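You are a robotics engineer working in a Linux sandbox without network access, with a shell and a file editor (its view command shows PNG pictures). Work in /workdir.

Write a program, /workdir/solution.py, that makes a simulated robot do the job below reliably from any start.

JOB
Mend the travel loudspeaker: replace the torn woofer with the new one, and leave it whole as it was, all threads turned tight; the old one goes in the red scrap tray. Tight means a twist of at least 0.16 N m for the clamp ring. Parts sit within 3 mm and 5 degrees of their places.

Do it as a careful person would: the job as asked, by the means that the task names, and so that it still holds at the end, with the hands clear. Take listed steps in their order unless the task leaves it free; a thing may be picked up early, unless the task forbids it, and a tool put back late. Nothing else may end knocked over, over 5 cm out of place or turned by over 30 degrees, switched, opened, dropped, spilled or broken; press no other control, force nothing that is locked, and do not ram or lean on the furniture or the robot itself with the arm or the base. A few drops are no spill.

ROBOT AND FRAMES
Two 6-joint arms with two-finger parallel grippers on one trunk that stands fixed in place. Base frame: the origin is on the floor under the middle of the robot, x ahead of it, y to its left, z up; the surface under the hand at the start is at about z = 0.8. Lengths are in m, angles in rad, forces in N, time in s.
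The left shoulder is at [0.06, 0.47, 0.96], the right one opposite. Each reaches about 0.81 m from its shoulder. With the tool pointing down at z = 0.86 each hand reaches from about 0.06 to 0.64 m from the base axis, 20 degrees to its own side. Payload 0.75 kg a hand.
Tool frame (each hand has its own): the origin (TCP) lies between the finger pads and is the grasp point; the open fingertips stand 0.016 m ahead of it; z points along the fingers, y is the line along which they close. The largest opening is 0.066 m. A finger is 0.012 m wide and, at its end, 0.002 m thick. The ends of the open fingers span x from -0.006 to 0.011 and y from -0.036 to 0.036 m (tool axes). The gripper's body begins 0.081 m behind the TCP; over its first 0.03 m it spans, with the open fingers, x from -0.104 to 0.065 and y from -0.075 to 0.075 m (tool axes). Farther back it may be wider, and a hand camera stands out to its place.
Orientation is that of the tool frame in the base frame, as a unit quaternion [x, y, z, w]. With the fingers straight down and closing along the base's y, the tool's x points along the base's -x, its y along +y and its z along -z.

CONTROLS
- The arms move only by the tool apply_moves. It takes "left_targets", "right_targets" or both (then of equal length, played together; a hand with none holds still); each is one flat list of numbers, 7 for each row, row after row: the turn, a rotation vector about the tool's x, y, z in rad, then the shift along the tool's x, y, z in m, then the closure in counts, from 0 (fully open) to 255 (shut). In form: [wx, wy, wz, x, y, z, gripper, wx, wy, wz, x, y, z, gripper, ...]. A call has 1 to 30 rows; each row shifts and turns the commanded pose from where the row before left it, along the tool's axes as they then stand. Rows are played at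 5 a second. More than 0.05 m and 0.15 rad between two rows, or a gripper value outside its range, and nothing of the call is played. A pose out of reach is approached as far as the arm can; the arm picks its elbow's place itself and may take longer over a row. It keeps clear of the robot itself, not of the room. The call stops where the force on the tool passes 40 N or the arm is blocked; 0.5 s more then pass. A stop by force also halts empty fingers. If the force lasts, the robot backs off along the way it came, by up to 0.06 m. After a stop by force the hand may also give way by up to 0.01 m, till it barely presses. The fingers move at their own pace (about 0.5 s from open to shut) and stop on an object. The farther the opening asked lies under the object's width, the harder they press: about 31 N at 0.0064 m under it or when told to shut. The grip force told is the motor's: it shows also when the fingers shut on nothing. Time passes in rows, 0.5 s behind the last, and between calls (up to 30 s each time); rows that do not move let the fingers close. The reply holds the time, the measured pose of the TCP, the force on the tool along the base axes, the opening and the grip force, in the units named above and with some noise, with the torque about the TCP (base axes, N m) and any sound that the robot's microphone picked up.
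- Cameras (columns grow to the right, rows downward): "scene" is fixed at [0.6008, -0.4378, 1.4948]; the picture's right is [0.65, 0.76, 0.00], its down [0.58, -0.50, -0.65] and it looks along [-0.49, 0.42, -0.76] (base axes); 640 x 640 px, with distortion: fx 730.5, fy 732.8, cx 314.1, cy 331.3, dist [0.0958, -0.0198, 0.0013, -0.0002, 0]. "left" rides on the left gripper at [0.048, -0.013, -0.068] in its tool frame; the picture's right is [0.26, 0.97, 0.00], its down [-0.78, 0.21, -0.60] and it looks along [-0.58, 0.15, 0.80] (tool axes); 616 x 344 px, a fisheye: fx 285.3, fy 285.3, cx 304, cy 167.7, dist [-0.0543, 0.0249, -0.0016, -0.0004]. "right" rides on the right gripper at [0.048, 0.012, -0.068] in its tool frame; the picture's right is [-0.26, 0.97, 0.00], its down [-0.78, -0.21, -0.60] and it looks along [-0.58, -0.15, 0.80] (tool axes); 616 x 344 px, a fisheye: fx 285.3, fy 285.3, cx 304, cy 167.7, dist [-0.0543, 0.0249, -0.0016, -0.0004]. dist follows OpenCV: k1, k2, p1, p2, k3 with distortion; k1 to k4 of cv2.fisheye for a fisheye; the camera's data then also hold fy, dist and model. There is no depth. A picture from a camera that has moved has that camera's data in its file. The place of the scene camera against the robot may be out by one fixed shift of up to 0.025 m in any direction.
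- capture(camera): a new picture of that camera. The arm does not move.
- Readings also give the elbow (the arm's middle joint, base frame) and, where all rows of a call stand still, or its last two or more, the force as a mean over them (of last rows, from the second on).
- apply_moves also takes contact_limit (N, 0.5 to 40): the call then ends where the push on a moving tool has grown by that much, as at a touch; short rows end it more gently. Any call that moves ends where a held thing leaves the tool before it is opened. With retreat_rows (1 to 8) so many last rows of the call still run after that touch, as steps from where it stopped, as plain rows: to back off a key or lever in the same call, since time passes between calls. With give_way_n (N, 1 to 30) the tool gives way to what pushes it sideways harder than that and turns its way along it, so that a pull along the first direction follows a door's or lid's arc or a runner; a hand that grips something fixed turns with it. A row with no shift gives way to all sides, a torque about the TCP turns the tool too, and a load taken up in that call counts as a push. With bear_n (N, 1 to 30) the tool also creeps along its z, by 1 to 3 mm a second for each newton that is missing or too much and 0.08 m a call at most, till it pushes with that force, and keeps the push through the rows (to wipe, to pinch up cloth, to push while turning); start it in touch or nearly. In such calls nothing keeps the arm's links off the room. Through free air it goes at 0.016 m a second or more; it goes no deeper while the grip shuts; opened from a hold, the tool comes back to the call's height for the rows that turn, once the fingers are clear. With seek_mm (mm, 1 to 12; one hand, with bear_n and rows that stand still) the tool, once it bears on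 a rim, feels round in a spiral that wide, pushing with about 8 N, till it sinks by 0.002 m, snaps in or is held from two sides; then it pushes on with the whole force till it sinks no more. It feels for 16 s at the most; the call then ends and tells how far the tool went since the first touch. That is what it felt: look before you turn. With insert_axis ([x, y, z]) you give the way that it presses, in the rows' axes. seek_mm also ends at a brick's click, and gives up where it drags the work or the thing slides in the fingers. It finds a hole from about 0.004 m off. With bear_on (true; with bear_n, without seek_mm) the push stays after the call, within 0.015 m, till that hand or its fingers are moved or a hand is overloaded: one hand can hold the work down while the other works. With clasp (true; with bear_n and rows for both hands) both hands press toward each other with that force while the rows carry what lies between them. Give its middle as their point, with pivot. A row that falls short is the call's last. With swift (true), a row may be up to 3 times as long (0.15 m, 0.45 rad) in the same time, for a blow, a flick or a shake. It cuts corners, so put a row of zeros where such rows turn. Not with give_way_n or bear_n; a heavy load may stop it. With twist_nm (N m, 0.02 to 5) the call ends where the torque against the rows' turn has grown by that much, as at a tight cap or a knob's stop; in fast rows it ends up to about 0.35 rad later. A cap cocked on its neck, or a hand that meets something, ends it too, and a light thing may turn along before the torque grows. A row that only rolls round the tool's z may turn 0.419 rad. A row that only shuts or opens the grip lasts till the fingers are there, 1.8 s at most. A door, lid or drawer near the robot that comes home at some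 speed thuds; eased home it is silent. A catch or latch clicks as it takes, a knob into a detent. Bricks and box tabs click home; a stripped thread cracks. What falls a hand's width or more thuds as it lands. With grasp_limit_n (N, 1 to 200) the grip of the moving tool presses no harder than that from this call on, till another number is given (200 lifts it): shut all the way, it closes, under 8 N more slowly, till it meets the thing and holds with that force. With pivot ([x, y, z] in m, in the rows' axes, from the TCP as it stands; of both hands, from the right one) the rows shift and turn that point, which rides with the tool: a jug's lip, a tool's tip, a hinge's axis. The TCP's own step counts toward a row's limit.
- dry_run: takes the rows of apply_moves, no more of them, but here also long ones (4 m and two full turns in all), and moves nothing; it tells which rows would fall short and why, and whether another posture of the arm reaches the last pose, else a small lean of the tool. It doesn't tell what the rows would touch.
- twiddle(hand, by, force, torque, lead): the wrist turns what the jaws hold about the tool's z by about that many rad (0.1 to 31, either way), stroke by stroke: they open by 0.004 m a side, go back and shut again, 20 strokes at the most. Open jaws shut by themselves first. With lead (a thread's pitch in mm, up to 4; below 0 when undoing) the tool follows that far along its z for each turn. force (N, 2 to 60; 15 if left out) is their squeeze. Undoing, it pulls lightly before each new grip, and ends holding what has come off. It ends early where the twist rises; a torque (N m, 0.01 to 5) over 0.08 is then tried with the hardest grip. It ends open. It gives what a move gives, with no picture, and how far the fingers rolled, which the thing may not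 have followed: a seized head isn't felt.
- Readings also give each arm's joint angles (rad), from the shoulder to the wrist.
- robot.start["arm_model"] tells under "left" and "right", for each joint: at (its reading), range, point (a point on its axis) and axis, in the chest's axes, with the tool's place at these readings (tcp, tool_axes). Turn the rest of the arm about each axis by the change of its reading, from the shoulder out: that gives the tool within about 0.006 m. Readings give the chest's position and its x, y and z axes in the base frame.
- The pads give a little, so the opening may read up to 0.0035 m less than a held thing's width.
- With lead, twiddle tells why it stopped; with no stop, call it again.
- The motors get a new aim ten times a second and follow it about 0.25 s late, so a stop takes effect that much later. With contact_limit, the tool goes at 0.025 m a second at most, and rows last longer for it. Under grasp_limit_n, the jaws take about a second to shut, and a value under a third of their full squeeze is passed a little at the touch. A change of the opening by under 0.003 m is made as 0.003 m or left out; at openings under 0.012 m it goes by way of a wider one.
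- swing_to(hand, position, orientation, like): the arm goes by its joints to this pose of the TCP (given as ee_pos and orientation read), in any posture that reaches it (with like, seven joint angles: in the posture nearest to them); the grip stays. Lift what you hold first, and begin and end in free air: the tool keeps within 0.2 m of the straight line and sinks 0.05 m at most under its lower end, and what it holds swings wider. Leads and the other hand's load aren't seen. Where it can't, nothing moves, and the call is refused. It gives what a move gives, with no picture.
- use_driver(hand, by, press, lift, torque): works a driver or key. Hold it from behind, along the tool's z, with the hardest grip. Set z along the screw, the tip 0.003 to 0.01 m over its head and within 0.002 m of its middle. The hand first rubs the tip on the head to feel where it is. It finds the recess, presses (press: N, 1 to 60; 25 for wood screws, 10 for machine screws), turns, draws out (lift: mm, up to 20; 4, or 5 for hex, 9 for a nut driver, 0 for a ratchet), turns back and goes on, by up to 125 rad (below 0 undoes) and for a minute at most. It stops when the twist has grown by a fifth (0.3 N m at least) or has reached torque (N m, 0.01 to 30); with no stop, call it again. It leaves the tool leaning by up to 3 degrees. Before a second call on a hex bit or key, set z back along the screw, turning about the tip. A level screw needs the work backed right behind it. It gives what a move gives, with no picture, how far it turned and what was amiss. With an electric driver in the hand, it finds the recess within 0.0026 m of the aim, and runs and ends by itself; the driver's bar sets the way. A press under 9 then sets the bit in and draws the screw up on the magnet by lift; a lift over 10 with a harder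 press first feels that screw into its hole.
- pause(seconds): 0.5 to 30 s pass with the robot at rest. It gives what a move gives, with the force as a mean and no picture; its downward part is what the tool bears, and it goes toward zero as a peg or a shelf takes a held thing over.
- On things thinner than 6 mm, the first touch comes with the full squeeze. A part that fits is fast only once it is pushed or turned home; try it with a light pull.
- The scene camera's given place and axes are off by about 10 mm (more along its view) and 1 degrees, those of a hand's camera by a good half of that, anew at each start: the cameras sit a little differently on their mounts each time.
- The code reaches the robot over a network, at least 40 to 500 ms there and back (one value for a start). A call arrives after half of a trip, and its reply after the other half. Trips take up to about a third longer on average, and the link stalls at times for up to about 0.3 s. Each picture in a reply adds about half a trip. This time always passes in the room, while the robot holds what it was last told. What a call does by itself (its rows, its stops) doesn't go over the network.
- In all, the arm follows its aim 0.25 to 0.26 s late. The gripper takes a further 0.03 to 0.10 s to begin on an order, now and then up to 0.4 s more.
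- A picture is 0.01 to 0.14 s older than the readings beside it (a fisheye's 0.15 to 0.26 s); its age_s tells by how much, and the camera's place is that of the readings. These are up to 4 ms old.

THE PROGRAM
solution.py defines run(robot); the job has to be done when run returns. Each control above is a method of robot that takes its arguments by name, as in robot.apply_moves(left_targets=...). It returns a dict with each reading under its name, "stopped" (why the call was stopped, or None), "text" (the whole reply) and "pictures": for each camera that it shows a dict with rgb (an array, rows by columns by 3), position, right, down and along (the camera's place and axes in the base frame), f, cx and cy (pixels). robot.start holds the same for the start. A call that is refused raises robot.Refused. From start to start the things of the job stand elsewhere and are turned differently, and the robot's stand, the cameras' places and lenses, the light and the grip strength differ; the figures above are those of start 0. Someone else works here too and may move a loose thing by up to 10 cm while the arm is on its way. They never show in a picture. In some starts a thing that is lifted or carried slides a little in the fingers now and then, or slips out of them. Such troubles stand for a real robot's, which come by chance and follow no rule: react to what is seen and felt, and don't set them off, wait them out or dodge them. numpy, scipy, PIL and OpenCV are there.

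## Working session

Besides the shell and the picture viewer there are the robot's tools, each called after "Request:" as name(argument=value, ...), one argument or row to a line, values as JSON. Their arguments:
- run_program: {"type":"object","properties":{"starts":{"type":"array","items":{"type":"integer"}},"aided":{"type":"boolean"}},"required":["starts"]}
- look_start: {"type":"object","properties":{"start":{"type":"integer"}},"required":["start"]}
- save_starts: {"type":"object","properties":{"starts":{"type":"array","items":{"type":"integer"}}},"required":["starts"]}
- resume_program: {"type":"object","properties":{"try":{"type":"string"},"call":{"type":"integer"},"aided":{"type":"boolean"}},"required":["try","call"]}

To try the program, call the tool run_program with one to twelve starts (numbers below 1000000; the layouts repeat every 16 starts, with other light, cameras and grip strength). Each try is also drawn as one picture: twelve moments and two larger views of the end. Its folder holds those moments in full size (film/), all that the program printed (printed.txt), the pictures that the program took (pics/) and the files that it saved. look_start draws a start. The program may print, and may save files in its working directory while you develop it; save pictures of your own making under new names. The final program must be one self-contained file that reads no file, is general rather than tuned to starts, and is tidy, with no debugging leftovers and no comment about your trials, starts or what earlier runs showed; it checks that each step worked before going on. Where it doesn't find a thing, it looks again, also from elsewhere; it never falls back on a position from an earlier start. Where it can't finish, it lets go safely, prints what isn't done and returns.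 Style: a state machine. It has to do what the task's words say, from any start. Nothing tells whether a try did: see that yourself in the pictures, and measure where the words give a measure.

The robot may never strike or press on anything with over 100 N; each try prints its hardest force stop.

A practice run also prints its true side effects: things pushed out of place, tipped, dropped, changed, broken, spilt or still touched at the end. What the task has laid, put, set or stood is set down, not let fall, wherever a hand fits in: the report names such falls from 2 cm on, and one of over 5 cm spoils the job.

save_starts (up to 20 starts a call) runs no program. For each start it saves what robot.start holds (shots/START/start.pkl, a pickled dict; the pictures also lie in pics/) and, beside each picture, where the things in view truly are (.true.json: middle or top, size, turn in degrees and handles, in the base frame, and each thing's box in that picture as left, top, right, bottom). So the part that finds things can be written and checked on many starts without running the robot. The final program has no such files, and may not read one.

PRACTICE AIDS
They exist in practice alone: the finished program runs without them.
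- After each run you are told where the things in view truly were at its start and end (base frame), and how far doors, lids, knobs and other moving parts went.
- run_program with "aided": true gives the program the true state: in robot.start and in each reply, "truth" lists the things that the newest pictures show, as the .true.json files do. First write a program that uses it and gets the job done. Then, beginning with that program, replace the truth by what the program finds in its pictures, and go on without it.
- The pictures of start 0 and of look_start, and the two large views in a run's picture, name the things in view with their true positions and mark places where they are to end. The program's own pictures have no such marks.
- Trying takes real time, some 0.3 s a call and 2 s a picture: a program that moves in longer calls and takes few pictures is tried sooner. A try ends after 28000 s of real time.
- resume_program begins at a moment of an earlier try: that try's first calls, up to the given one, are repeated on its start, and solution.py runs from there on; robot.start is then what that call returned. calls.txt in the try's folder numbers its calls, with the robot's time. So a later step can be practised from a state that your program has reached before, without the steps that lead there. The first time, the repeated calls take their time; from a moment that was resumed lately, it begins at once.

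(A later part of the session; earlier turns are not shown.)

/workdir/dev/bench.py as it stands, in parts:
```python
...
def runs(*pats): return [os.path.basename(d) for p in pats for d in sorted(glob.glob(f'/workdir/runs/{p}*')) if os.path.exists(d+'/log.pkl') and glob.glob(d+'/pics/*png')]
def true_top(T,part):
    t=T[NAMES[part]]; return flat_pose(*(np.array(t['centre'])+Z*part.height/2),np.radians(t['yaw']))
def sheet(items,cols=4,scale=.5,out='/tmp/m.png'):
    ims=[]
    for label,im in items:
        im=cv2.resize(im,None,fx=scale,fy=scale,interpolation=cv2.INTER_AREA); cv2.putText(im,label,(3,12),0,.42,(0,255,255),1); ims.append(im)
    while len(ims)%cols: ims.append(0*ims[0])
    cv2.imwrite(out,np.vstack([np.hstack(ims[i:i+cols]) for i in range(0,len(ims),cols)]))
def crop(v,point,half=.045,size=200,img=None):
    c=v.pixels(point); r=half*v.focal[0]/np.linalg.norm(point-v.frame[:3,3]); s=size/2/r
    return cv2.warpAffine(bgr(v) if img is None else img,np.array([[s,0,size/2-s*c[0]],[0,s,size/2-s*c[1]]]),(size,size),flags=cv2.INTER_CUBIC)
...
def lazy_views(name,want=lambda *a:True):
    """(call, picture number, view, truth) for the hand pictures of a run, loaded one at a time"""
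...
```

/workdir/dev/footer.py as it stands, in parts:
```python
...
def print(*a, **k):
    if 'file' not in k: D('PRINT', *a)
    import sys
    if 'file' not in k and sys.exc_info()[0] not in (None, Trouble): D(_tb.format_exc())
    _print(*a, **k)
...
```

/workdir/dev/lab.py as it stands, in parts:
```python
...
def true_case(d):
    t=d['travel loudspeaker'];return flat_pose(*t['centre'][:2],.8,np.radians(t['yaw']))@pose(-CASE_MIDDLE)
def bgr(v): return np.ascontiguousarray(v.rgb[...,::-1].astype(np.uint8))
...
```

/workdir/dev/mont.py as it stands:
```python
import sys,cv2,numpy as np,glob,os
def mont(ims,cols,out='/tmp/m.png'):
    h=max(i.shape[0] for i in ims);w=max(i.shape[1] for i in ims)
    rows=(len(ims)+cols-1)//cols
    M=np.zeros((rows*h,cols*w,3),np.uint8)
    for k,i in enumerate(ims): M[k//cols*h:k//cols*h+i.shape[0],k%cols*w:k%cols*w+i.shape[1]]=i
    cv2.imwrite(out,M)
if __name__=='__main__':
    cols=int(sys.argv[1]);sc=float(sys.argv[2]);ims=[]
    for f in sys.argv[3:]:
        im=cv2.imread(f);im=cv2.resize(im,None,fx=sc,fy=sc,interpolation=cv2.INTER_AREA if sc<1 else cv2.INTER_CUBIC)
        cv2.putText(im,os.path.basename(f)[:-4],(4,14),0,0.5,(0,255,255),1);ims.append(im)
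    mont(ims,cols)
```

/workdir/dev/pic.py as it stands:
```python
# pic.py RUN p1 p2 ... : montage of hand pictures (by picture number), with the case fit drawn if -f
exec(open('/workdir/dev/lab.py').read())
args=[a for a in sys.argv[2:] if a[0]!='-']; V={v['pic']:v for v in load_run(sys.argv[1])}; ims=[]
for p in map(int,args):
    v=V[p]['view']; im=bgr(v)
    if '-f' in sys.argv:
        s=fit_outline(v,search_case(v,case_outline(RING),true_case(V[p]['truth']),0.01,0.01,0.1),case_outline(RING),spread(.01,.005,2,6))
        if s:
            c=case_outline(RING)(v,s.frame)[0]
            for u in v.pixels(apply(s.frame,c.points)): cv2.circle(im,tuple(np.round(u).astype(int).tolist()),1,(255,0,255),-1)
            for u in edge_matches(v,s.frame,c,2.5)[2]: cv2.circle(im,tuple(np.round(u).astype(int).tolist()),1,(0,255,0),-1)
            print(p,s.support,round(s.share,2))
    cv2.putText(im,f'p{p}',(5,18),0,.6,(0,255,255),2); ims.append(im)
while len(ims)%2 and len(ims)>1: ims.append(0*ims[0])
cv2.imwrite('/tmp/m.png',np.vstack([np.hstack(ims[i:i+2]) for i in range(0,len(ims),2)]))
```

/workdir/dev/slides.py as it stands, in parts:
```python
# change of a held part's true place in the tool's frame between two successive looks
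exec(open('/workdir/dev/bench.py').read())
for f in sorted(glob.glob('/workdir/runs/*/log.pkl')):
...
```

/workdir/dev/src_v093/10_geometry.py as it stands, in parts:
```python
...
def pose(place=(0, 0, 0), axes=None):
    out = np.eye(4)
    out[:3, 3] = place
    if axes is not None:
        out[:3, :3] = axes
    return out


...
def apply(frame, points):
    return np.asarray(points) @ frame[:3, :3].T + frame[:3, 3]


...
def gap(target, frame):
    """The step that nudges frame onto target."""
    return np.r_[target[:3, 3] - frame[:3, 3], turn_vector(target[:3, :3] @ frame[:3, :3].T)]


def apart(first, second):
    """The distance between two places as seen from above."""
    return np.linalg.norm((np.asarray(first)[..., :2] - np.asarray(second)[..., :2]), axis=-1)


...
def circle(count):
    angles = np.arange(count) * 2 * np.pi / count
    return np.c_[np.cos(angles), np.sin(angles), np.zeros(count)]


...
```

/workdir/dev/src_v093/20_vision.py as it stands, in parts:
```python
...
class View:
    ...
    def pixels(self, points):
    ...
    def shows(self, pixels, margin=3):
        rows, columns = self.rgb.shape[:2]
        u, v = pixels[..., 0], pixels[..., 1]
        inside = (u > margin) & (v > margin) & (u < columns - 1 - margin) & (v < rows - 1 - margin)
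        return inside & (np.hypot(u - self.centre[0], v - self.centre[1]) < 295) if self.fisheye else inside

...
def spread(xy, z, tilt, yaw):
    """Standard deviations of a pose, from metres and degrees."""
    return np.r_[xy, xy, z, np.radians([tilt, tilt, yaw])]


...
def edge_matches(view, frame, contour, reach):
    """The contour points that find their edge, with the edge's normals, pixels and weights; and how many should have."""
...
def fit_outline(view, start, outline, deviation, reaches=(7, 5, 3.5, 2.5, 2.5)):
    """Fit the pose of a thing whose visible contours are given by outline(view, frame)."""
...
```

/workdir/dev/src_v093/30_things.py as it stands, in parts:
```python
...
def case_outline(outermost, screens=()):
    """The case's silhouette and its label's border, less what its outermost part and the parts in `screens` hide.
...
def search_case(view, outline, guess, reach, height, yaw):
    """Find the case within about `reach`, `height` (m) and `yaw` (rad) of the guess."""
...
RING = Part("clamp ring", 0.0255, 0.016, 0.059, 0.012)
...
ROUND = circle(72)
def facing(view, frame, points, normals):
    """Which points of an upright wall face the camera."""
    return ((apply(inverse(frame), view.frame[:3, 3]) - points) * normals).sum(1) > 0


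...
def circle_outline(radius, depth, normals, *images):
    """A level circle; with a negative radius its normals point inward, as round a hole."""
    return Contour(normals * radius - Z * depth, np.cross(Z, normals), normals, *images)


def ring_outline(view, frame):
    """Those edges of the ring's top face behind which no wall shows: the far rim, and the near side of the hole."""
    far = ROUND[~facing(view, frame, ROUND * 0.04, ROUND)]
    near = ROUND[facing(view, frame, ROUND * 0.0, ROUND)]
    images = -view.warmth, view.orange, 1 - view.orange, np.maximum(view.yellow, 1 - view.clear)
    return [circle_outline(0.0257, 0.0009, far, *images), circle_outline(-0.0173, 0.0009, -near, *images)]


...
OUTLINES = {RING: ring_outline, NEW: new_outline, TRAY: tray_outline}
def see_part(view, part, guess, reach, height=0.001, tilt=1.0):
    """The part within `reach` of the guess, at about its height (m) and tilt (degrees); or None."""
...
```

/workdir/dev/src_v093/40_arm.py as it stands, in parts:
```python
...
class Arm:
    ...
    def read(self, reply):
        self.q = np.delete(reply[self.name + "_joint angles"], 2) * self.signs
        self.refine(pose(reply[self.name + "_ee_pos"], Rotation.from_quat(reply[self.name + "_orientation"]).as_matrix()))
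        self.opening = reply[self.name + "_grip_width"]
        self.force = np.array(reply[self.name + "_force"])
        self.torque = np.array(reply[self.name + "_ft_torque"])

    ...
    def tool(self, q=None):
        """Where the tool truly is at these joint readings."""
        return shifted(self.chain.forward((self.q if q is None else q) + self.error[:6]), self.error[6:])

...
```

```bash
cd /workdir; cat dev/src/20_vision.py; cat dev/src/30_things.py
```

```text
# ---------------------------------------------------------------- pictures

class View:
    """One picture, with the pose of its camera."""

    def __init__(self, picture, frame=None):
        self.rgb = np.asarray(picture["rgb"], np.float32)
        self.focal = np.array([picture["f"], picture.get("fy", picture["f"])])
        self.centre = np.array([picture["cx"], picture["cy"]])
        self.dist = np.array(picture.get("dist", np.zeros(5)), float)
        self.fisheye = picture.get("model") == "fisheye"
        if frame is None:
            u, _, v = np.linalg.svd(np.array([picture["right"], picture["down"], picture["along"]]).T)
            frame = pose(picture["position"], u @ v)
        self.frame = frame
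        self.clear = np.ones(self.rgb.shape[:2], np.float32)    # 0 where the camera's own hand is in the way

    def pixels(self, points):
        local = (points - self.frame[:3, 3]) @ self.frame[:3, :3]
        k, flat = self.dist, local[..., :2]
        if self.fisheye:
            radius = np.hypot(flat[..., 0], flat[..., 1]) + 1e-12
            angle = np.minimum(np.arctan2(radius, local[..., 2]), 1.6)
            a2 = angle * angle
            plane = flat * (angle * (1 + a2 * (k[0] + a2 * (k[1] + a2 * (k[2] + a2 * k[3])))) / radius)[..., None]
        else:
            a, b = np.moveaxis(np.clip(flat / np.maximum(local[..., 2:], 1e-3), -1, 1), -1, 0)
            r2 = a * a + b * b
            scale = 1 + r2 * (k[0] + r2 * (k[1] + r2 * k[4]))
            plane = np.stack([a * scale + 2 * k[2] * a * b + k[3] * (r2 + 2 * a * a),
                              b * scale + k[2] * (r2 + 2 * b * b) + 2 * k[3] * a * b], -1)
        return plane * self.focal + self.centre

    def rays(self, pixels):
        plane = (np.asarray(pixels, float) - self.centre) / self.focal
        bent = np.linalg.norm(plane, axis=-1, keepdims=True) + 1e-12
        true, k = bent, self.dist
        for _ in range(8):
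            t2 = true * true
            tail = k[2] + t2 * k[3] if self.fisheye else k[4]
            true = bent / (1 + t2 * (k[0] + t2 * (k[1] + t2 * tail)))
        angle = true if self.fisheye else np.arctan(true)
        return np.concatenate([plane / bent * np.sin(angle), np.cos(angle)], -1) @ self.frame[:3, :3].T

    def on_level(self, pixels, height):
        """Where the pixels' rays meet the level plane at that height."""
        rays = self.rays(pixels)
        return self.frame[:3, 3] + rays * (height - self.frame[2, 3]) / np.minimum(rays[..., 2:], -1e-3)

    def shows(self, pixels, margin=3):
        rows, columns = self.rgb.shape[:2]
        u, v = pixels[..., 0], pixels[..., 1]
        inside = (u > margin) & (v > margin) & (u < columns - 1 - margin) & (v < rows - 1 - margin)
        return inside & (np.hypot(u - self.centre[0], v - self.centre[1]) < 295) if self.fisheye else inside

    @cached_property
    def colour(self):
        """The picture with its colour cast taken out, scaled so that the bench top is about 1."""
        pixels = self.rgb[::3, ::3].reshape(-1, 3)
        pale = pixels[np.ptp(pixels, axis=1) < 0.25 * pixels.max(1)]
        level = np.percentile(pale.mean(1), 88)
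        unclipped = pale[(pale.mean(1) > 0.7 * level) & (pale.max(1) < 250)]
        cast = np.median(unclipped / unclipped.mean(1, keepdims=True), axis=0) if len(unclipped) > 50 else 1.0
        return (self.rgb / (cast * max(level, 110.0))).astype(np.float32)

    @cached_property
    def grey(self):
        return self.colour.mean(2)

    @cached_property
    def smooth(self):
        return np.moveaxis(cv2.GaussianBlur(self.colour, (0, 0), 0.9), -1, 0)

    @cached_property
    def teal(self):
        r, g, b = self.smooth
        top = np.maximum(g, b) + 0.05
        return ramp((np.minimum(g, b) - r) / top, 0.12, 0.24) * ramp((b - g) / top, 0.3, 0.2)

    @cached_property
    def pale(self):
        return (1 - self.teal) * ramp(self.smooth[0], 0.2, 0.4)

    def warm(self, low, high):
        """Where the hue lies between low and high, on a scale from red (0) to yellow (1)."""
        r, g, b = self.smooth
        hue = (g - b) / np.maximum(r - b, 0.02)
        return ramp((r - b) / (r + 0.06), 0.2, 0.36) * ramp(hue, low - 0.05, low + 0.05) * ramp(hue, high + 0.05, high - 0.05)

    @cached_property
    def red(self):
        return self.warm(-0.3, 0.2)

    @cached_property
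    def orange(self):
        return self.warm(0.25, 0.69)

    @cached_property
    def yellow(self):
        return self.warm(0.66, 1.1)

    @cached_property
    def saturation(self):
        return np.ptp(self.smooth, axis=0) / (self.smooth.max(0) + 0.08)

    @cached_property
    def neutral(self):
        return ramp(self.saturation, 0.26, 0.16)

    @cached_property
    def dull(self):
        return ramp(self.smooth.max(0), 0.7, 0.5)

    @cached_property
    def dark(self):
        return self.neutral * ramp(self.smooth.mean(0), 0.55, 0.35)

    @cached_property
    def warmth(self):
        return self.colour[..., 0] - self.colour[..., 2]


def ramp(value, zero, one):
    return np.clip((value - zero) / (one - zero), 0, 1)


def sample(image, pixels, order=1):
    return ndimage.map_coordinates(image, [pixels[..., 1], pixels[..., 0]], order=order, cval=0.0)


def grid(*axes):
    return np.stack(np.meshgrid(*axes, indexing="ij"), -1).reshape(-1, len(axes))


def span(half, step):
    count = int(np.ceil(half / step - 1e-9))
    return np.arange(-count, count + 1) * step


def spread(xy, z, tilt, yaw):
    """Standard deviations of a pose, from metres and degrees."""
    return np.r_[xy, xy, z, np.radians([tilt, tilt, yaw])]


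# ---------------------------------------------------------------- fitting outlines to edges

@dataclass
class Contour:
    """Points on an edge of a thing. Along `outward` the image `rise` steps up;
    the images `inner` and `outer` tell where the two sides look right."""
    points: np.ndarray
    along: np.ndarray
    outward: np.ndarray
    rise: np.ndarray
    inner: np.ndarray
    outer: np.ndarray
    blind: np.ndarray = None    # where what lies beside the edge excuses its absence
    weight: float = 1.0


@dataclass
class Sighting:
    frame: np.ndarray
    covariance: np.ndarray
    support: int
    share: float


def edge_matches(view, frame, contour, reach):
    """The contour points that find their edge, with the edge's normals, pixels and weights; and how many should have."""
    points = apply(frame, contour.points)
    pixels = view.pixels(points)
    along = unit(view.pixels(points + contour.along @ frame[:3, :3].T * 1e-4) - pixels)
    normal = along[:, ::-1] * [1, -1]
    outward = view.pixels(points + contour.outward @ frame[:3, :3].T * 1e-4) - pixels
    normal *= np.sign((normal * outward).sum(1, keepdims=True))
    offsets = span(reach + 1, 0.25)
    line = pixels[:, None] + normal[:, None] * offsets[:, None]
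    profile = sum(sample(contour.rise, line + along[:, None] * side) for side in (-1, 0, 1)) / 3
    step, offsets, line = profile[:, 8:] - profile[:, :-8], offsets[4:-4], line[:, 4:-4]
    score = step * view.shows(line, 4) * (1 - 0.3 * (offsets / reach) ** 2)
    score *= sample(contour.inner, line - normal[:, None] * 2.5) * sample(contour.outer, line + normal[:, None] * 2.5)
    best, rows = score.argmax(1), np.arange(len(points))
    peak = np.clip(step - 0.6 * step[rows, best, None], 0, None) * (abs(offsets - offsets[best, None]) < 1.8)
    offset = (peak * offsets).sum(1) / (peak.sum(1) + 1e-9)
    found = (score[rows, best] > 0.05) & (abs(offset) < reach - 0.6)
    expected = view.shows(pixels, 5)
    if contour.blind is not None:
        expected &= found | (sample(contour.blind, pixels + normal * 3) < 0.7)
    edge = pixels + normal * offset[:, None]
    return points[found], normal[found], edge[found], np.full(found.sum(), contour.weight), expected.sum()


def adjust(view, frame, prior, deviation, points, normals, pixels, weights, cutoff, bleed=0.19):
    """Robust Gauss-Newton steps that bring the points onto their pixels, along the normals.
    Bright bleeds into dark by about `bleed` pixels; how much exactly is fitted too."""
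    local, extra = apply(inverse(frame), points), 0.0
    firmness = np.r_[deviation, bleed + 1e-6] ** -2.0
    for _ in range(4):
        points = apply(frame, local)
        seen = view.pixels(points)
        miss = ((pixels - seen) * normals).sum(1) + bleed - extra
        slope = np.stack([((view.pixels(points + axis * 1e-5) - seen) * normals).sum(1) / 1e-5
                          for axis in (X, Y, Z)], 1)
        rows = np.c_[slope, np.cross(points - frame[:3, 3], slope), np.ones(len(points))]
        weight = weights * np.clip(1 - (miss / cutoff) ** 2, 0, None) ** 2 / max(0.7, cutoff / 3) ** 2
        covariance = np.linalg.inv(rows.T @ (rows * weight[:, None]) + np.diag(firmness))
        step = covariance @ (rows.T @ (weight * miss) + np.r_[gap(prior, frame), -extra] * firmness)
        frame, extra = nudge(frame, step[:6]), extra + step[6]
    return frame, covariance[:6, :6], miss


def fit_outline(view, start, outline, deviation, reaches=(7, 5, 3.5, 2.5, 2.5)):
    """Fit the pose of a thing whose visible contours are given by outline(view, frame)."""
    frame = start
    for reach in reaches:
        matches = [edge_matches(view, frame, contour, reach) for contour in outline(view, frame)]
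        points, normals, pixels, weights = (np.concatenate([match[i] for match in matches]) for i in range(4))
        if len(points) < 12:
            return None
        cutoff = max(1.4, 1.4 * (reach - 1.5))
        frame, covariance, miss = adjust(view, frame, start, deviation, points, normals, pixels, weights, cutoff)
    support = int((abs(miss) < 1.1).sum())
    return Sighting(frame, covariance, support, support / max(1, sum(match[4] for match in matches)))


def search_outline(view, frames, outline, shifts, width):
    """The best of the frames, each tried at all shifts, by how right both sides of the contours look."""
    best = (-1.0, None)
    for frame in frames:
        score = 0.0
        for contour in outline(view, frame):
            points, outward = contour.points[::3], contour.outward[::3] * width
            inner, outer = (view.pixels(apply(frame, points + side * outward) + shifts[:, None]) for side in (-1, 1))
            score = score + (sample(contour.inner, inner, 0) * sample(contour.outer, outer, 0)).sum(1)
        if score.max() > best[0]:
            best = (score.max(), shifted(frame, shifts[score.argmax()]))
    return best[1]


def behind(eye, points, frame, radius, low, high):
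    """Which points a cylinder on the frame's z axis hides from the eye."""
    back = inverse(frame)
    points, eye = apply(back, points), apply(back, eye)
    ray = eye - points
    rise = np.where(abs(ray[:, 2]) < 1e-6, 1e-6, ray[:, 2])
    ends = np.sort(np.clip([(low - points[:, 2]) / rise, (high - points[:, 2]) / rise], 0, 1), axis=0)
    nearest = np.clip(-(points[:, :2] * ray[:, :2]).sum(1) / ((ray[:, :2] ** 2).sum(1) + 1e-12), *ends)
    return (ends[1] > ends[0]) & (np.linalg.norm(points[:, :2] + nearest[:, None] * ray[:, :2], axis=1) < radius)


# ---------------------------------------------------------------- the hand camera against its fingers

# Straight edges of a finger (x, distance outward from the pad's face, z): tip, inner edge, outer ridge.
FINGER_EDGES = np.array([[[8.43, 0.01, 16.04], [-1.17, -0.14, 15.74]],
                         [[-1.15, -0.13, 16.0], [-19.76, 5.13, -35.08]],
                         [[8.48, 1.83, 16.04], [16.75, 19.78, -24.93]]]) * 1e-3
FINGER_SAMPLES = (np.linspace(0.2, 0.8, 9), np.linspace(0.04, 0.85, 30), np.linspace(0.08, 0.8, 24))
FINGER_OUTWARD = (Z, -X - Y, X + Y)


def finger_outline(opening):
    points, along, outward = [], [], []
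    for mirror in ([1, 1, 1], [1, -1, 1]):
        for edge, shares, normal in zip(FINGER_EDGES, FINGER_SAMPLES, FINGER_OUTWARD):
            first, last = (edge + Y * opening / 2) * mirror
            points.append(first + shares[:, None] * (last - first))
            along.append(np.tile(unit(last - first), (len(shares), 1)))
            outward.append(np.tile(unit(normal * mirror), (len(shares), 1)))
    points, along, outward = map(np.concatenate, (points, along, outward))
    return lambda view, frame: [Contour(points, along, outward, view.grey,
                                        ramp(view.grey, 0.42, 0.25), ramp(view.grey, 0.25, 0.5))]


def mask_fingers(view, tool, opening):
    for mirror in ([1, 1, 1], [1, -1, 1]):
        tips, roots = np.moveaxis(view.pixels(apply(tool, (FINGER_EDGES[1:] + Y * opening / 2) * mirror)), 1, 0)
        hull = cv2.convexHull(np.r_[tips, roots, 4 * roots - 3 * tips].astype(np.int32))
        cv2.fillConvexPoly(view.clear, hull, 0)
    view.clear = cv2.erode(view.clear, np.ones((5, 5)))


def find_mount(pictures, nominal, opening):
    """The camera's pose in the tool frame, from the black fingers against changing backgrounds."""
    view = View(pictures[0], nominal)
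    view.grey = np.max([View(picture, nominal).grey for picture in pictures], axis=0)
    outline = finger_outline(opening)
    tool = search_outline(view, [pose()], outline, grid(*[span(0.022, 0.0015)] * 3), 0.0015)
    tool = search_outline(view, [tool], outline, grid(*[span(0.002, 0.0005)] * 3), 0.0008)
    seen = fit_outline(view, tool, outline, spread(0.01, 0.01, 0.6, 0.6))
    return inverse(seen.frame) @ nominal if seen and seen.share > 0.7 else None


# ---------------------------------------------------------------- the loudspeaker's case
# Its frame stands on the bench under the woofer's axis, with x toward the label.

CASE_ENDS = (-0.035, 0.097)
CASE_HALF_WIDTH = 0.031
CASE_CORNER = 0.0092
CASE_TOP = 0.042
CASE_BEVEL = 0.0018
CASE_FOOT = 0.005
LABEL = (0.035, 0.093, -0.008, 0.026)
CASE_MIDDLE = X * 0.031


def rounded_rim(x0, x1, half_width, corner):
    """Points round a rectangle with rounded corners, and their outward normals."""
    x0, x1, y = x0 + corner, x1 - corner, half_width - corner
    corners = np.array([[x1, y, 0], [x0, y, 0], [x0, -y, 0], [x1, -y, 0]])
    cores, normals = [], []
    for index in range(4):
        first, last = corners[index], corners[(index + 1) % 4]
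        for share in np.linspace(0, 1, 8)[1:-1]:
            cores.append(first)
            normals.append(about_z((index + share) * np.pi / 2)[:, 0])
        for share in np.linspace(0, 1, int(np.linalg.norm(last - first) / 0.0024)):
            cores.append(first + share * (last - first))
            normals.append(about_z((index + 1) * np.pi / 2)[:, 0])
    return np.array(cores) + np.array(normals) * corner, np.array(normals)


def label_rim():
    x0, x1, y0, y1 = LABEL
    corners = np.array([[x1, y1, CASE_TOP], [x0, y1, CASE_TOP], [x0, y0, CASE_TOP], [x1, y0, CASE_TOP]])
    points, normals = [], []
    for index, count in enumerate((30, 18, 30, 18)):
        first, last = corners[index], corners[(index + 1) % 4]
        points.append(first + np.linspace(0.06, 0.94, count)[:, None] * (last - first))
        normals.append(np.tile(np.cross(Z, unit(last - first)), (count, 1)))
    return np.concatenate(points), np.concatenate(normals)


def case_outline(outermost, screens=()):
    """The case's silhouette and its label's border, less what its outermost part and the parts in `screens` hide.
    A wall that is seen at a grazing angle fades to grey, so its foot has no sharp edge."""
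    rim, rim_normals = rounded_rim(*CASE_ENDS, CASE_HALF_WIDTH, CASE_CORNER)
    label, label_normals = label_rim()

    def outline(view, frame):
        eye = apply(inverse(frame), view.frame[:3, 3])
        aside = ((eye - rim) * rim_normals).sum(1)
        slope = np.arctan2(np.maximum(-aside, 0), eye[2] - CASE_TOP)[:, None]
        top = rim + Z * CASE_TOP + CASE_BEVEL * ((np.cos(slope) - 1) * rim_normals + (np.sin(slope) - 1) * Z)
        points = np.r_[np.where(aside[:, None] > 0, rim + Z * CASE_FOOT, top), label]
        normals = np.r_[rim_normals, label_normals]
        hidden = behind(eye, points, pose(), outermost.radius + 0.002, CASE_TOP + 0.002, outermost.seat + 0.004)
        for part, top in screens:
            hidden |= behind(eye, points, inverse(frame) @ top, part.radius + 0.002, -part.height - 0.001, 0.001)
        vague = np.r_[(aside > 0.03 * eye[2]) & (aside < 0.2 * eye[2]), np.zeros(len(label), bool)]
        images = view.colour[..., 0], view.teal, view.pale, view.dark
        return [Contour(points[used], np.cross(Z, normals[used]), normals[used], *images, weight)
                for used, weight in ((~hidden & ~vague, 1.0), (~hidden & vague, 0.1))]
    return outline


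def turned_about(frame, point, yaw):
    return frame @ pose(point) @ flat_pose(0, 0, 0, yaw) @ pose(-point)


def search_case(view, outline, guess, reach, height, yaw):
    """Find the case within about `reach`, `height` (m) and `yaw` (rad) of the guess."""
    frames = [turned_about(guess, CASE_MIDDLE, angle) for angle in span(yaw, 0.09)]
    shifts = grid(span(reach, 0.005), span(reach, 0.005), span(height, 0.012))
    frame = search_outline(view, frames, outline, shifts, 0.004)
    frames = [turned_about(frame, CASE_MIDDLE, angle) for angle in span(0.06, 0.03)]
    shifts = grid(span(0.006, 0.0015), span(0.006, 0.0015), span(min(height, 0.008), 0.004))
    return search_outline(view, frames, outline, shifts, 0.0018)


def find_case(view, outline):
    """The case anywhere in the picture, from its teal patches."""
    patches = cv2.morphologyEx((view.teal > 0.5).astype(np.uint8), cv2.MORPH_CLOSE, np.ones((7, 7)))
    _, _, stats, centres = cv2.connectedComponentsWithStats(patches)
    found = []
    for index in 1 + np.argsort(-stats[1:, cv2.CC_STAT_AREA])[:5]:
        place = view.on_level(centres[index], TABLE + 0.03)
        if stats[index, cv2.CC_STAT_AREA] < 150 or not in_work_area(place):
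            continue
        guess = flat_pose(*place[:2], TABLE) @ pose(-CASE_MIDDLE)
        start = search_case(view, outline, guess, 0.04, 0.0, np.pi)
        seen = fit_outline(view, start, outline, spread(0.02, 0.02, 1.5, 8))
        if seen and seen.support >= 70 and seen.share > 0.6:
            found.append(seen)
    return max(found, key=lambda seen: seen.support, default=None)


def in_work_area(place):
    return 0.12 < place[0] < 0.75 and abs(place[1]) < 0.55


# ---------------------------------------------------------------- the loose parts
# Their frames stand at the middle of their top face.

@dataclass(frozen=True)
class Part:
    name: str
    radius: float
    height: float
    seat: float = 0.0       # the height of its top over the bench, when it is in its place
    grip: float = 0.0       # how far below its top the fingertips take it


GRILLE = Part("grille", 0.029, 0.0205, 0.0625, 0.0165)
RING = Part("clamp ring", 0.0255, 0.016, 0.059, 0.012)
TORN = Part("torn woofer", 0.02, 0.025, 0.056, 0.0055)
NEW = Part("new woofer", 0.02, 0.025, 0.056, 0.0065)
TRAY = Part("scrap tray", 0.05, 0.024)
SPEAKER = Part("loudspeaker", 0.066, CASE_TOP)
NECK = Part("neck", 0.022, 0.006, 0.048, 0.0045)
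TRAY_FLOOR = 0.004
THREAD_LENGTH = 0.0045
ROUND = circle(72)


def facing(view, frame, points, normals):
    """Which points of an upright wall face the camera."""
    return ((apply(inverse(frame), view.frame[:3, 3]) - points) * normals).sum(1) > 0


def wall_outline(view, frame, rim, normals, depth, *images):
    """A wall's silhouette: its top edge on the far side, its foot on the near side."""
    points = rim - Z * depth * facing(view, frame, rim, normals)[:, None]
    return Contour(points, np.cross(Z, normals), normals, *images)


def circle_outline(radius, depth, normals, *images):
    """A level circle; with a negative radius its normals point inward, as round a hole."""
    return Contour(normals * radius - Z * depth, np.cross(Z, normals), normals, *images)


def ring_outline(view, frame):
    """Those edges of the ring's top face behind which no wall shows: the far rim, and the near side of the hole."""
    far = ROUND[~facing(view, frame, ROUND * 0.04, ROUND)]
    near = ROUND[facing(view, frame, ROUND * 0.0, ROUND)]
    images = -view.warmth, view.orange, 1 - view.orange, np.maximum(view.yellow, 1 - view.clear)
    return [circle_outline(0.0257, 0.0009, far, *images), circle_outline(-0.0173, 0.0009, -near, *images)]


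def new_outline(view, frame):
    return [circle_outline(0.01425, 0.0015, ROUND, -view.warmth, view.yellow, 1 - view.yellow)]


def shows_cone(view, frame):
    """Whether the new woofer's yellow cone is there."""
    return sample(view.yellow, view.pixels(apply(frame, ROUND * 0.009 - Z * 0.0015))).mean() > 0.25


def tray_outline(view, frame):
    rim, normals = rounded_rim(-TRAY.radius, TRAY.radius, TRAY.radius, 0.008)
    return [wall_outline(view, frame, rim, normals, TRAY.height - 0.002, -view.warmth, view.red, 1 - view.red)]


OUTLINES = {RING: ring_outline, NEW: new_outline, TRAY: tray_outline}


def see_part(view, part, guess, reach, height=0.001, tilt=1.0):
    """The part within `reach` of the guess, at about its height (m) and tilt (degrees); or None."""
    if part is GRILLE:
        return see_grille(view, guess, reach) or see_grille(view, guess, reach, bright=True)
    outline, start = OUTLINES[part], guess
    height = min(height, 0.001) if part is NEW else height      # its cone is too small to tell the distance
    turns, fine = (span(np.pi / 4, 0.13), 0.003) if part is TRAY else ([0.0], 0.0015)
    for wide, step, width in ((reach, 2.4 * fine, 1.4 * fine), (min(reach, 0.006), 0.8 * fine, fine)):
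        shifts = grid(span(wide, step), span(wide, step), span(2 * height, 0.005) if height > 0.002 else [0.0])
        shifts = shifts[view.shows(view.pixels(start[:3, 3] + shifts), -20)]
        if not len(shifts):
            return None
        start = search_outline(view, [start @ flat_pose(0, 0, 0, yaw) for yaw in turns], outline, shifts, width)
        turns = np.array(turns)[abs(np.array(turns)) < 0.01]
    best = None
    for shift in np.r_[[0 * X], circle(4) * 0.003]:
        seen = fit_outline(view, shifted(start, shift), outline, spread(0.01, height, tilt, 10))
        if seen and (not best or seen.support > best.support):
            best = seen
        if best and best.share > 0.8:
            break
    return best if best and best.support >= 36 and best.share > (0.7 if part is RING else 0.55) else None


def spot_part(view, part, height):
    """Sightings of the part anywhere in the picture, standing upright with its top at that height."""
    if part is GRILLE:
        blue = view.colour[..., 2]
        marks = cv2.blur(cv2.morphologyEx(blue, cv2.MORPH_BLACKHAT, np.ones((7, 7))) * view.neutral, (15, 15)) > 0.07
    else:
        marks = {RING: view.orange, NEW: view.yellow, TRAY: view.red}[part] > 0.5
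    _, _, stats, centres = cv2.connectedComponentsWithStats(marks.astype(np.uint8))
    found = []
    for index in 1 + np.argsort(-stats[1:, cv2.CC_STAT_AREA])[:20]:
        place = view.on_level(centres[index], height)
        size = (part.radius * view.focal[0] / np.linalg.norm(place - view.frame[:3, 3])) ** 2 * np.pi
        if in_work_area(place) and 0.12 < stats[index, cv2.CC_STAT_AREA] / size < 3:
            found.append(see_part(view, part, pose(place), 0.8 * part.radius))
    return sorted((seen for seen in found if seen and seen.share > 0.75), key=lambda seen: -seen.support)


# ---------------------------------------------------------------- the grille's holes

HOLE_PITCH = 0.0042
HOLE_REACH = 5.8
SIXTH = np.exp(1j * np.pi / 3)
LATTICE = grid(np.arange(-14, 15), np.arange(-14, 15)) @ [1, SIXTH]


def hole_spots(view, bright):
    """The middles of dark spots; with `bright`, also of those through which the bench shines."""
    blue = view.rgb[..., 2]
    if bright:
        face = cv2.medianBlur(view.rgb.astype(np.uint8), 17).astype(np.float32)
        depth = ndimage.gaussian_filter(np.minimum(abs(view.rgb - face).max(2) / (face.max(2) + 12), 0.3), 1.3) * 2.5
    else:
        around = cv2.morphologyEx(blue, cv2.MORPH_CLOSE, cv2.getStructuringElement(cv2.MORPH_ELLIPSE, (11, 11)))
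        depth = ndimage.gaussian_filter((around - blue) / (around + 12), 0.5)
    peaks = np.argwhere((depth == ndimage.maximum_filter(depth, 5)) & (depth > 0.22))
    spots, window = peaks[:, ::-1].astype(float), grid(span(3, 0.5), span(3, 0.5))
    window = window[np.linalg.norm(window, axis=1) <= 3]
    for _ in range(4):
        values = sample(depth, spots[:, None] + window)
        weight = np.clip(values - 0.5 * values.max(1, keepdims=True), 1e-9, None)
        spots += weight @ window / weight.sum(1, keepdims=True)
    return spots[view.shows(spots, 4)]


def number_holes(places):
    """Lattice coordinates of spots given as complex places, and which spots lie on the lattice."""
    steps = places[:, None] - places
    close = (abs(steps) > 0.55 * HOLE_PITCH) & (abs(steps) < 1.4 * HOLE_PITCH)
    order = (close * (steps / (abs(steps) + 1e-9)) ** 6).sum(1)
    order = (abs(steps) < 2.5 * HOLE_PITCH) @ order
    seed = abs(order).argmax()
    if abs(order[seed]) < 25:
        return None
    near = abs(steps[seed]) < 2.5 * HOLE_PITCH
    guess = (places - places[seed]) / (abs(steps)[near][close[near]].mean() * np.exp(1j * np.angle(order[seed]) / 6))
    x, y = guess.real, guess.imag
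    for radius in (1.9, 3.2, 5, 8, 12):
        numbers = LATTICE[abs(guess[:, None] - LATTICE).argmin(1)]
        good = (abs(guess - numbers) < 0.28) & (abs(numbers) < radius)
        terms = np.stack([x * 0 + 1, x, y] + ([x * x, x * y, y * y] if radius > 4 else []), 1)
        guess = terms @ np.linalg.lstsq(terms[good], numbers[good], rcond=None)[0]
    good = (abs(guess - numbers) < 0.2) & ((close & good).sum(1) >= 2)
    counts = (abs(numbers[good, None] - LATTICE) < HOLE_REACH).sum(0)
    if np.sort(counts)[-2] > counts.max() - 2:
        return None
    numbers = numbers - LATTICE[counts.argmax()]
    return numbers, good & (abs(numbers) < HOLE_REACH)


def see_grille(view, guess, reach, bright=False):
    """The grille's pose from its holes, at the one of its six equal turns nearest the guess."""
    spots = hole_spots(view, bright)
    back = inverse(guess)
    eye, rays = apply(back, view.frame[:3, 3]), view.rays(spots) @ back[:3, :3].T
    places = (eye + rays * eye[2] / np.maximum(-rays[:, 2:], 1e-3))[:, :2] @ [1, 1j]
    near = abs(places) < HOLE_REACH * HOLE_PITCH + reach
    numbered = number_holes(places[near]) if near.sum() >= 40 else None
    if numbered is None:
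        return None
    numbers, good = numbered
    numbers, places, spots = numbers[good], places[near][good], spots[near][good]
    scale, middle = np.polyfit(numbers, places, 1)
    numbers = numbers * np.exp(1j * (np.angle(scale) - wrap(np.angle(scale), np.pi / 3))) * HOLE_PITCH
    holes = np.repeat(np.c_[numbers.real, numbers.imag, np.zeros(len(numbers))], 2, axis=0)
    frame = guess @ flat_pose(middle.real, middle.imag, 0, wrap(np.angle(scale), np.pi / 3))
    edges = np.tile(np.eye(2), (len(spots), 1)), np.repeat(spots, 2, axis=0), 1.0
    for cutoff in (40, 4, 1.2):
        frame, covariance, miss = adjust(view, frame, frame, spread(1, 1, 90, 90), apply(frame, holes), *edges, cutoff, 0.0)
    support = int((np.linalg.norm(miss.reshape(-1, 2), axis=1) < 0.7).sum())
    return Sighting(frame, covariance / 16, support, support / 121) if support >= 50 else None
```

```bash
cd /workdir; cat dev/lab.py | head -60; cat dev/bench.py | head -40; python3 dev/pic.py 096_start66 42 43 44 45
```

```text
# dev helpers for offline work: exec(open('dev/lab.py').read())
import pickle,glob,time,sys,json,os
for _f in sorted(glob.glob('/workdir/dev/src/*.py')): exec(compile(open(_f).read(),_f,'exec'))
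sys.path.insert(0,'/workdir/dev')
from mont import mont
np.set_printoptions(precision=3,suppress=True,linewidth=200)
U=np.array([1e3,1e3,1e3,57.3,57.3,57.3])
def shot(s):
    st=pickle.load(open(f'/workdir/shots/{s}/start.pkl','rb'));d={}
    for c in ['scene','left','right']:
        for t in json.load(open(f'/workdir/shots/{s}/pics/000_{c}.true.json'))['things']: d.setdefault(t['name'],t)
    return st,d
def true_case(d):
    t=d['travel loudspeaker'];return flat_pose(*t['centre'][:2],.8,np.radians(t['yaw']))@pose(-CASE_MIDDLE)
def bgr(v): return np.ascontiguousarray(v.rgb[...,::-1].astype(np.uint8))
def load_run(name):
    """views of a run: list of dict(view, arm, tool, opening, truth, file)"""
    d=glob.glob(f'/workdir/runs/{name}*')[0]
    LOG,V=pickle.load(open(d+'/log.pkl','rb'))
    caps=[(k['camera'],r['pictures'][k['camera']]) for m,k,r in LOG if m=='capture']
    files=sorted(glob.glob(d+'/pics/*.png'),key=lambda f:(int(os.path.basename(f).split('_')[0]),f))[-len(caps):]
    out=[]
    for pic,name,frame,tool,opening,truth in V:
        p=dict(caps[pic-1][1]);p['rgb']=cv2.imread(files[pic-1])[...,::-1]
        v=View(p,frame); mask_fingers(v,tool,opening)
        out.append(dict(view=v,arm=name,tool=tool,opening=opening,truth=truth,file=os.path.basename(files[pic-1])[:-4],pic=pic))
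    return out
def rectify(v,frame,half=0.032,res=0.0001,img=None):
    a=span(half,res);g=grid(a,a);P=apply(frame,np.c_[g[:,1],-g[:,0],0*g[:,0]]);px=v.pixels(P).reshape(len(a),len(a),2).astype(np.float32)
    return cv2.remap(bgr(v) if img is None else img,px[...,0],px[...,1],cv2.INTER_CUBIC)
def plot(series, w=1500, h=230, out='/tmp/m.png'):
    """series: list of (title, [(x, y, bgr), ...])"""
    ims=[]
    for title,sets in series:
        im=np.full((h,w,3),255,np.uint8); xs=np.concatenate([s[0] for s in sets]); ys=np.concatenate([s[1] for s in sets])
        x0,x1=xs.min(),xs.max(); y0,y1=np.percentile(ys,[0.5,99.5]); y1+=1e-9
        fx=lambda x:(40+(np.asarray(x)-x0)/(x1-x0+1e-9)*(w-50)).astype(int); fy=lambda y:(h-15-(np.clip(y,y0,y1)-y0)/(y1-y0)*(h-25)).astype(int)
        st=10**np.floor(np.log10((y1-y0)/2))
        for v in np.arange(np.ceil(y0/st),y1/st)*st: cv2.line(im,(40,int(fy(v))),(w,int(fy(v))),(220,220,220)); cv2.putText(im,f'{v:g}',(0,int(fy(v))+4),0,.4,(0,0,0))
        st=10**np.floor(np.log10((x1-x0)/3))
        for v in np.arange(np.ceil(x0/st),x1/st)*st: cv2.putText(im,f'{v:g}',(int(fx(v))-8,h-2),0,.35,(0,0,0))
        for x,y,c in sets:
            for a,b in zip(fx(x),fy(y)): cv2.circle(im,(int(a),int(b)),2,c,-1)
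        cv2.putText(im,title,(45,12),0,.5,(0,0,0)); ims.append(im)
    cv2.imwrite(out,np.vstack(ims))
# bench.py : helpers to replay vision on all saved hand pictures
exec(open('/workdir/dev/lab.py').read())
NAMES={GRILLE:'round grille',RING:'clamp ring',TORN:'torn woofer',NEW:'new woofer',TRAY:'scrap tray'}
def runs(*pats): return [os.path.basename(d) for p in pats for d in sorted(glob.glob(f'/workdir/runs/{p}*')) if os.path.exists(d+'/log.pkl') and glob.glob(d+'/pics/*png')]
def true_top(T,part):
    t=T[NAMES[part]]; return flat_pose(*(np.array(t['centre'])+Z*part.height/2),np.radians(t['yaw']))
def sheet(items,cols=4,scale=.5,out='/tmp/m.png'):
    ims=[]
    for label,im in items:
        im=cv2.resize(im,None,fx=scale,fy=scale,interpolation=cv2.INTER_AREA); cv2.putText(im,label,(3,12),0,.42,(0,255,255),1); ims.append(im)
    while len(ims)%cols: ims.append(0*ims[0])
    cv2.imwrite(out,np.vstack([np.hstack(ims[i:i+cols]) for i in range(0,len(ims),cols)]))
def crop(v,point,half=.045,size=200,img=None):
    c=v.pixels(point); r=half*v.focal[0]/np.linalg.norm(point-v.frame[:3,3]); s=size/2/r
    return cv2.warpAffine(bgr(v) if img is None else img,np.array([[s,0,size/2-s*c[0]],[0,s,size/2-s*c[1]]]),(size,size),flags=cv2.INTER_CUBIC)
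def finger_cover(v,tool,opening,points):
    """share of the points that the fingers hide (rough)"""
    eye=v.frame[:3,3]; b=hand_balls(opening,np.zeros(3))[7:]; c=apply(tool,b[:,:3]); d=unit(points-eye)
    t=((c-eye)@d.T).T; dist=np.linalg.norm(eye+d[:,None]*t[...,None]-c,axis=2)
    return (dist<b[:,3]*.8).any(1).mean()

def lazy_views(name,want=lambda *a:True):
    """(call, picture number, view, truth) for the hand pictures of a run, loaded one at a time"""
    d=glob.glob(f'/workdir/runs/{name}*')[0]
    LOG,V=pickle.load(open(d+'/log.pkl','rb'))
    caps=[(i,r['pictures'][k['camera']]) for i,(m,k,r) in enumerate(LOG,1) if m=='capture']
    files=sorted(glob.glob(d+'/pics/*.png'),key=lambda f:(int(os.path.basename(f).split('_')[0]),f))[-len(caps):]
    for pic,name,frame,tool,opening,truth in V:
        if not want(pic,truth,opening,tool): continue
        p=dict(caps[pic-1][1]);p['rgb']=cv2.imread(files[pic-1])[...,::-1]
        v=View(p,frame); mask_fingers(v,tool,opening)
        yield caps[pic-1][0],pic,v,truth
```

View /tmp/m.png

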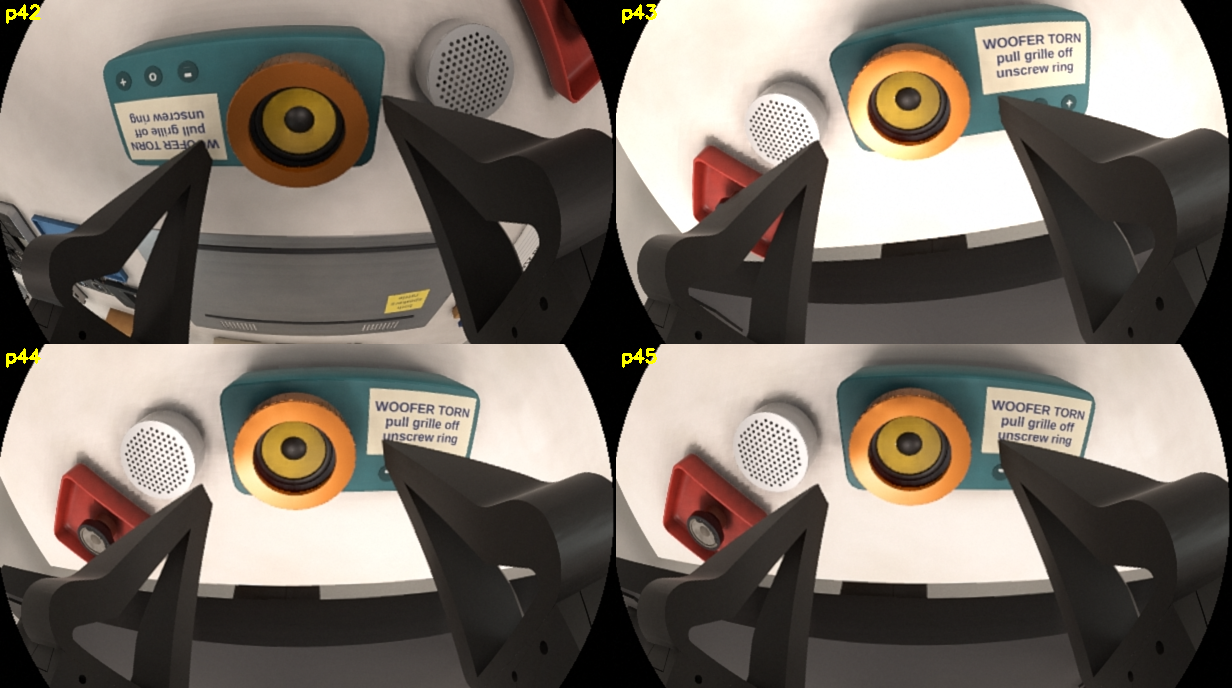

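```bash
cd /workdir; cat > /tmp/g.py <<'E'
exec(open('/workdir/dev/bench.py').read())
items=[]
for call,pic,v,T in lazy_views('096_start66',lambda p,*a:p in(43,44,45,46)):
    case=fit_outline(v,search_case(v,case_outline(RING),true_case(T),0.01,0.01,0.1),case_outline(RING),spread(.01,.005,2,6)).frame
    g=case@pose(Z*(RING.seat+0.0045))
    s=fit_outline(v,g,ring_outline,spread(.01,.003,3,10))
    print(pic,s.support,round(s.share,2),gap(s.frame,g)*U, see_part(v,RING,case@pose(Z*RING.seat),0.008,0.003,3) is not None)
    im=bgr(v)
    for c in ring_outline(v,s.frame):
        for u in v.pixels(apply(s.frame,c.points)): cv2.circle(im,tuple(np.round(u).astype(int).tolist()),0,(255,0,255),-1)
        for u in edge_matches(v,s.frame,c,2.5)[2]: cv2.circle(im,tuple(np.round(u).astype(int).tolist()),1,(0,160,0),-1)
    items.append((f'p{pic}',crop(v,g[:3,3],.035,400,im)))
    items.append((f'p{pic} orange',crop(v,g[:3,3],.035,400,cv2.cvtColor((v.orange*255).astype(np.uint8),cv2.COLOR_GRAY2BGR))))
sheet(items[:4],4,1.0)
E
python3 /tmp/g.py
```

```text
43 51 0.6 [ 0.192  0.022  0.542 -0.367 -0.658 -0.016] False
44 80 0.87 [ 0.006 -0.07   0.109  0.375 -0.     0.046] True
45 84 0.9 [-0.    -0.071  0.107  0.343  0.036  0.045] True
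46 90 0.97 [ 0.026 -0.078  0.038  0.459  0.062  0.05 ] True
```

View /tmp/m.png

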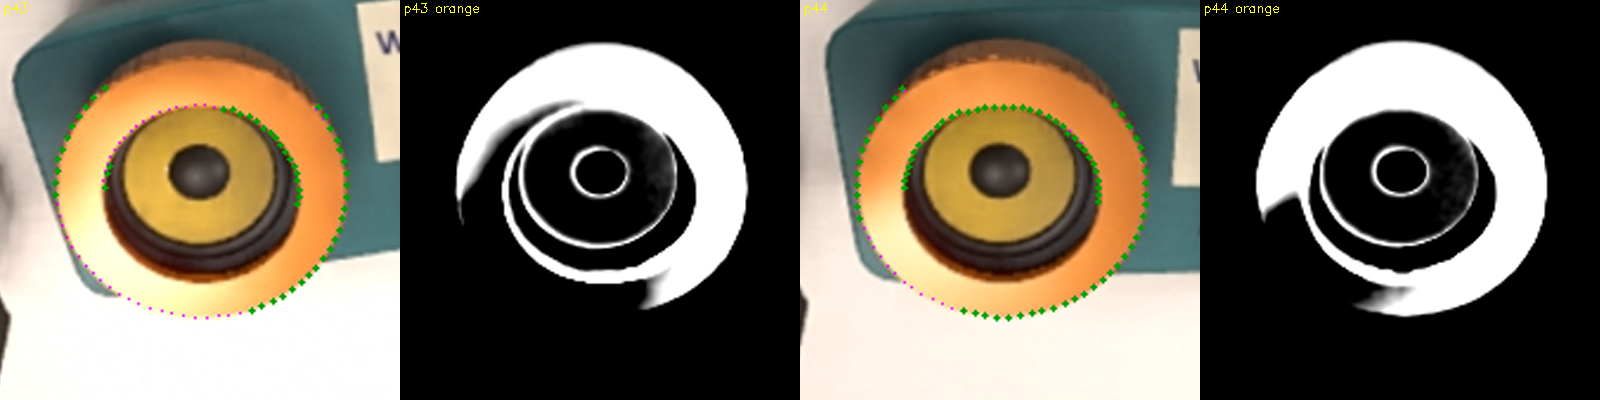

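```bash
cd /workdir; cp -r dev/src dev/src_v096; cat dev/ed.py; for r in 091 093 094 095 096; do echo $r $(ls runs/${r}_*/pics/*.png 2>/dev/null | wc -l); done; nproc; python3 dev/calls.py 096_start74 716 726 | cut -c1-260
```

```text
def sub(f, a, b):
    f='/workdir/dev/src/'+f if '/' not in f else f
    s=open(f).read(); assert s.count(a)==1, (f,s.count(a),a); open(f,'w').write(s.replace(a,b))
def between(f, a, b, new):
    """replace from marker a up to (not including) marker b"""
    f='/workdir/dev/src/'+f if '/' not in f else f
    s=open(f).read(); assert s.count(a)==1,(f,s.count(a),a); i=s.index(a); j=len(s) if b is None else s.index(b,i+1); open(f,'w').write(s[:i]+new+s[j:])
ARM,HANDS,REPAIR,CELL,THINGS,VISION,SPACE='40_arm.py','60_hands.py','70_repair.py','50_cell.py','30_things.py','20_vision.py','45_space.py'
091 840
093 852
094 829
095 882
096 1030
2
716 apply r n2 t1246 p[ 302.6 -135.1 886. ] q5 -2.70 F[0 2 1] Tz0.02 w65.7
717 swing r n0 t1247 p[ 302.5 -135.2 885.2] q5 -2.70 F[1 2 1] Tz0.01 w65.7
718 apply r n7 t1249 p[ 301.7 -136.2 863.9] q5 -2.70 F[0 0 1] Tz-0.01 w65.7
719 apply r n2 t1251 p[ 301.9 -135.7 863.5] q5 -2.70 F[0 1 0] Tz0.01 w65.7
720 apply r n2 t1252 p[ 300.9 -137.9 864.3] q5 -2.70 F[ 1 2 -2] Tz0.01 w65.7
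721 apply r n2 t1253 p[ 302. -136. 866.2] q5 -2.70 F[-1 -2 -1] Tz0.01 w65.7
722 apply r n2 t1255 p[ 301.7 -136.1 865.8] q5 -2.70 F[0 1 0] Tz0.04 w65.7
723 apply r n2 t1256 p[ 302.1 -136.7 865.9] q5 -2.70 F[ 0 1 -1] Tz0.00 w65.7
724 apply r n1 t1259 p[ 302. -134.8 866.1] q5 -2.70 F[0 1 0] Tz0.03 w36.5 {'grasp_limit_n': 4}
725 apply r n2 t1260 p[ 303. -135.7 866.7] q5 -2.70 F[1 1 0] Tz0.02 w0.0 {'grasp_limit_n': 200}
726 swing l n0 t1262 p[ 348.2 470.8 1051.3] q5 -0.93 F[1 0 1] Tz0.00 w66.1
```

```bash
cd /workdir; cat > dev/ringbench.py <<'E'
# ringbench.py RUN...: see_part(RING) on every hand picture that shows the upright ring; old against new outline
exec(open('/workdir/dev/bench.py').read())
def old(view, frame):
    far = ROUND[~facing(view, frame, ROUND * 0.04, ROUND)]
    near = ROUND[facing(view, frame, ROUND * 0.0, ROUND)]
    images = -view.warmth, view.orange, 1 - view.orange, np.maximum(view.yellow, 1 - view.clear)
    return [circle_outline(0.0257, 0.0009, far, *images), circle_outline(-0.0173, 0.0009, -near, *images)]
def new(view, frame):
    far = ROUND[~facing(view, frame, ROUND * 0.04, ROUND)]
    near = ROUND[facing(view, frame, ROUND * 0.0, ROUND)]
    glare = cv2.dilate((view.rgb[..., 0] > 250).astype(np.float32), np.ones((5, 5)))
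    face = np.maximum(view.orange, view.yellow * glare)
    images = -view.warmth, face, 1 - face, np.maximum(view.yellow, 1 - view.clear)
    return [circle_outline(0.0257, 0.0009, far, *images), circle_outline(-0.0173, 0.0009, -near, *images)]
out=[]
for name in runs(*sys.argv[1:]):
    def want(p,T,opening,tool):
        t=T.get('clamp ring'); g=T.get('round grille')
        if not t or t['tilt']>3 or np.linalg.norm(tool[:3,3]-t['centre'])>0.09: return False
        return not g or apart(np.array(g['centre']),np.array(t['centre']))>0.02
    for call,pic,v,T in lazy_views(name,want):
        g=true_top(T,RING)
        if not v.shows(v.pixels(g[:3,3]),30): continue
        r=[]
        for o in (old,new):
            OUTLINES[RING]=o; r.append(see_part(v,RING,g,0.012,0.003,3))
        out.append((name,pic,*[(s.share,s.support) if s else (0,0) for s in r], np.linalg.norm(gap(r[0].frame,r[1].frame)[:3])*1e3 if all(r) else np.nan))
a=np.array([(o[2][0],o[3][0],o[4]) for o in out])
print(len(a),'missed old/new',(a[:,:2]==0).sum(0),'share<.8',((a[:,:2]<.8)).sum(0),'diff max',np.nanpercentile(a[:,2],[50,95,99,100]))
for o in out:
    if min(o[2][0],o[3][0])<.78 or o[4]>.6: print(o[0],o[1],np.round(o[2],2),np.round(o[3],2),round(o[4],2))
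E
(time python3 dev/ringbench.py 096 093 > /tmp/rb1.txt 2>&1 &  python3 dev/ringbench.py 094 095 091 > /tmp/rb2.txt 2>&1; wait); head -50 /tmp/rb1.txt; head -50 /tmp/rb2.txt
```

```text
1070 missed old/new [4 3] share<.8 [4 4] diff max [0.    0.    0.015 0.1  ]
096_start66 43 [0 0] [ 0.76 63.  ] nan
096_start84 15 [0 0] [0 0] nan
093_start66 13 [0 0] [0 0] nan
093_start72 37 [0 0] [0 0] nan
1109 missed old/new [2 1] share<.8 [3 3] diff max [0.    0.    0.022 0.117]
095_start71 37 [0 0] [ 0.74 77.  ] nan
095_start98 56 [0 0] [0 0] nan
real	2m24.581s
user	2m11.537s
sys	0m1.515s
```

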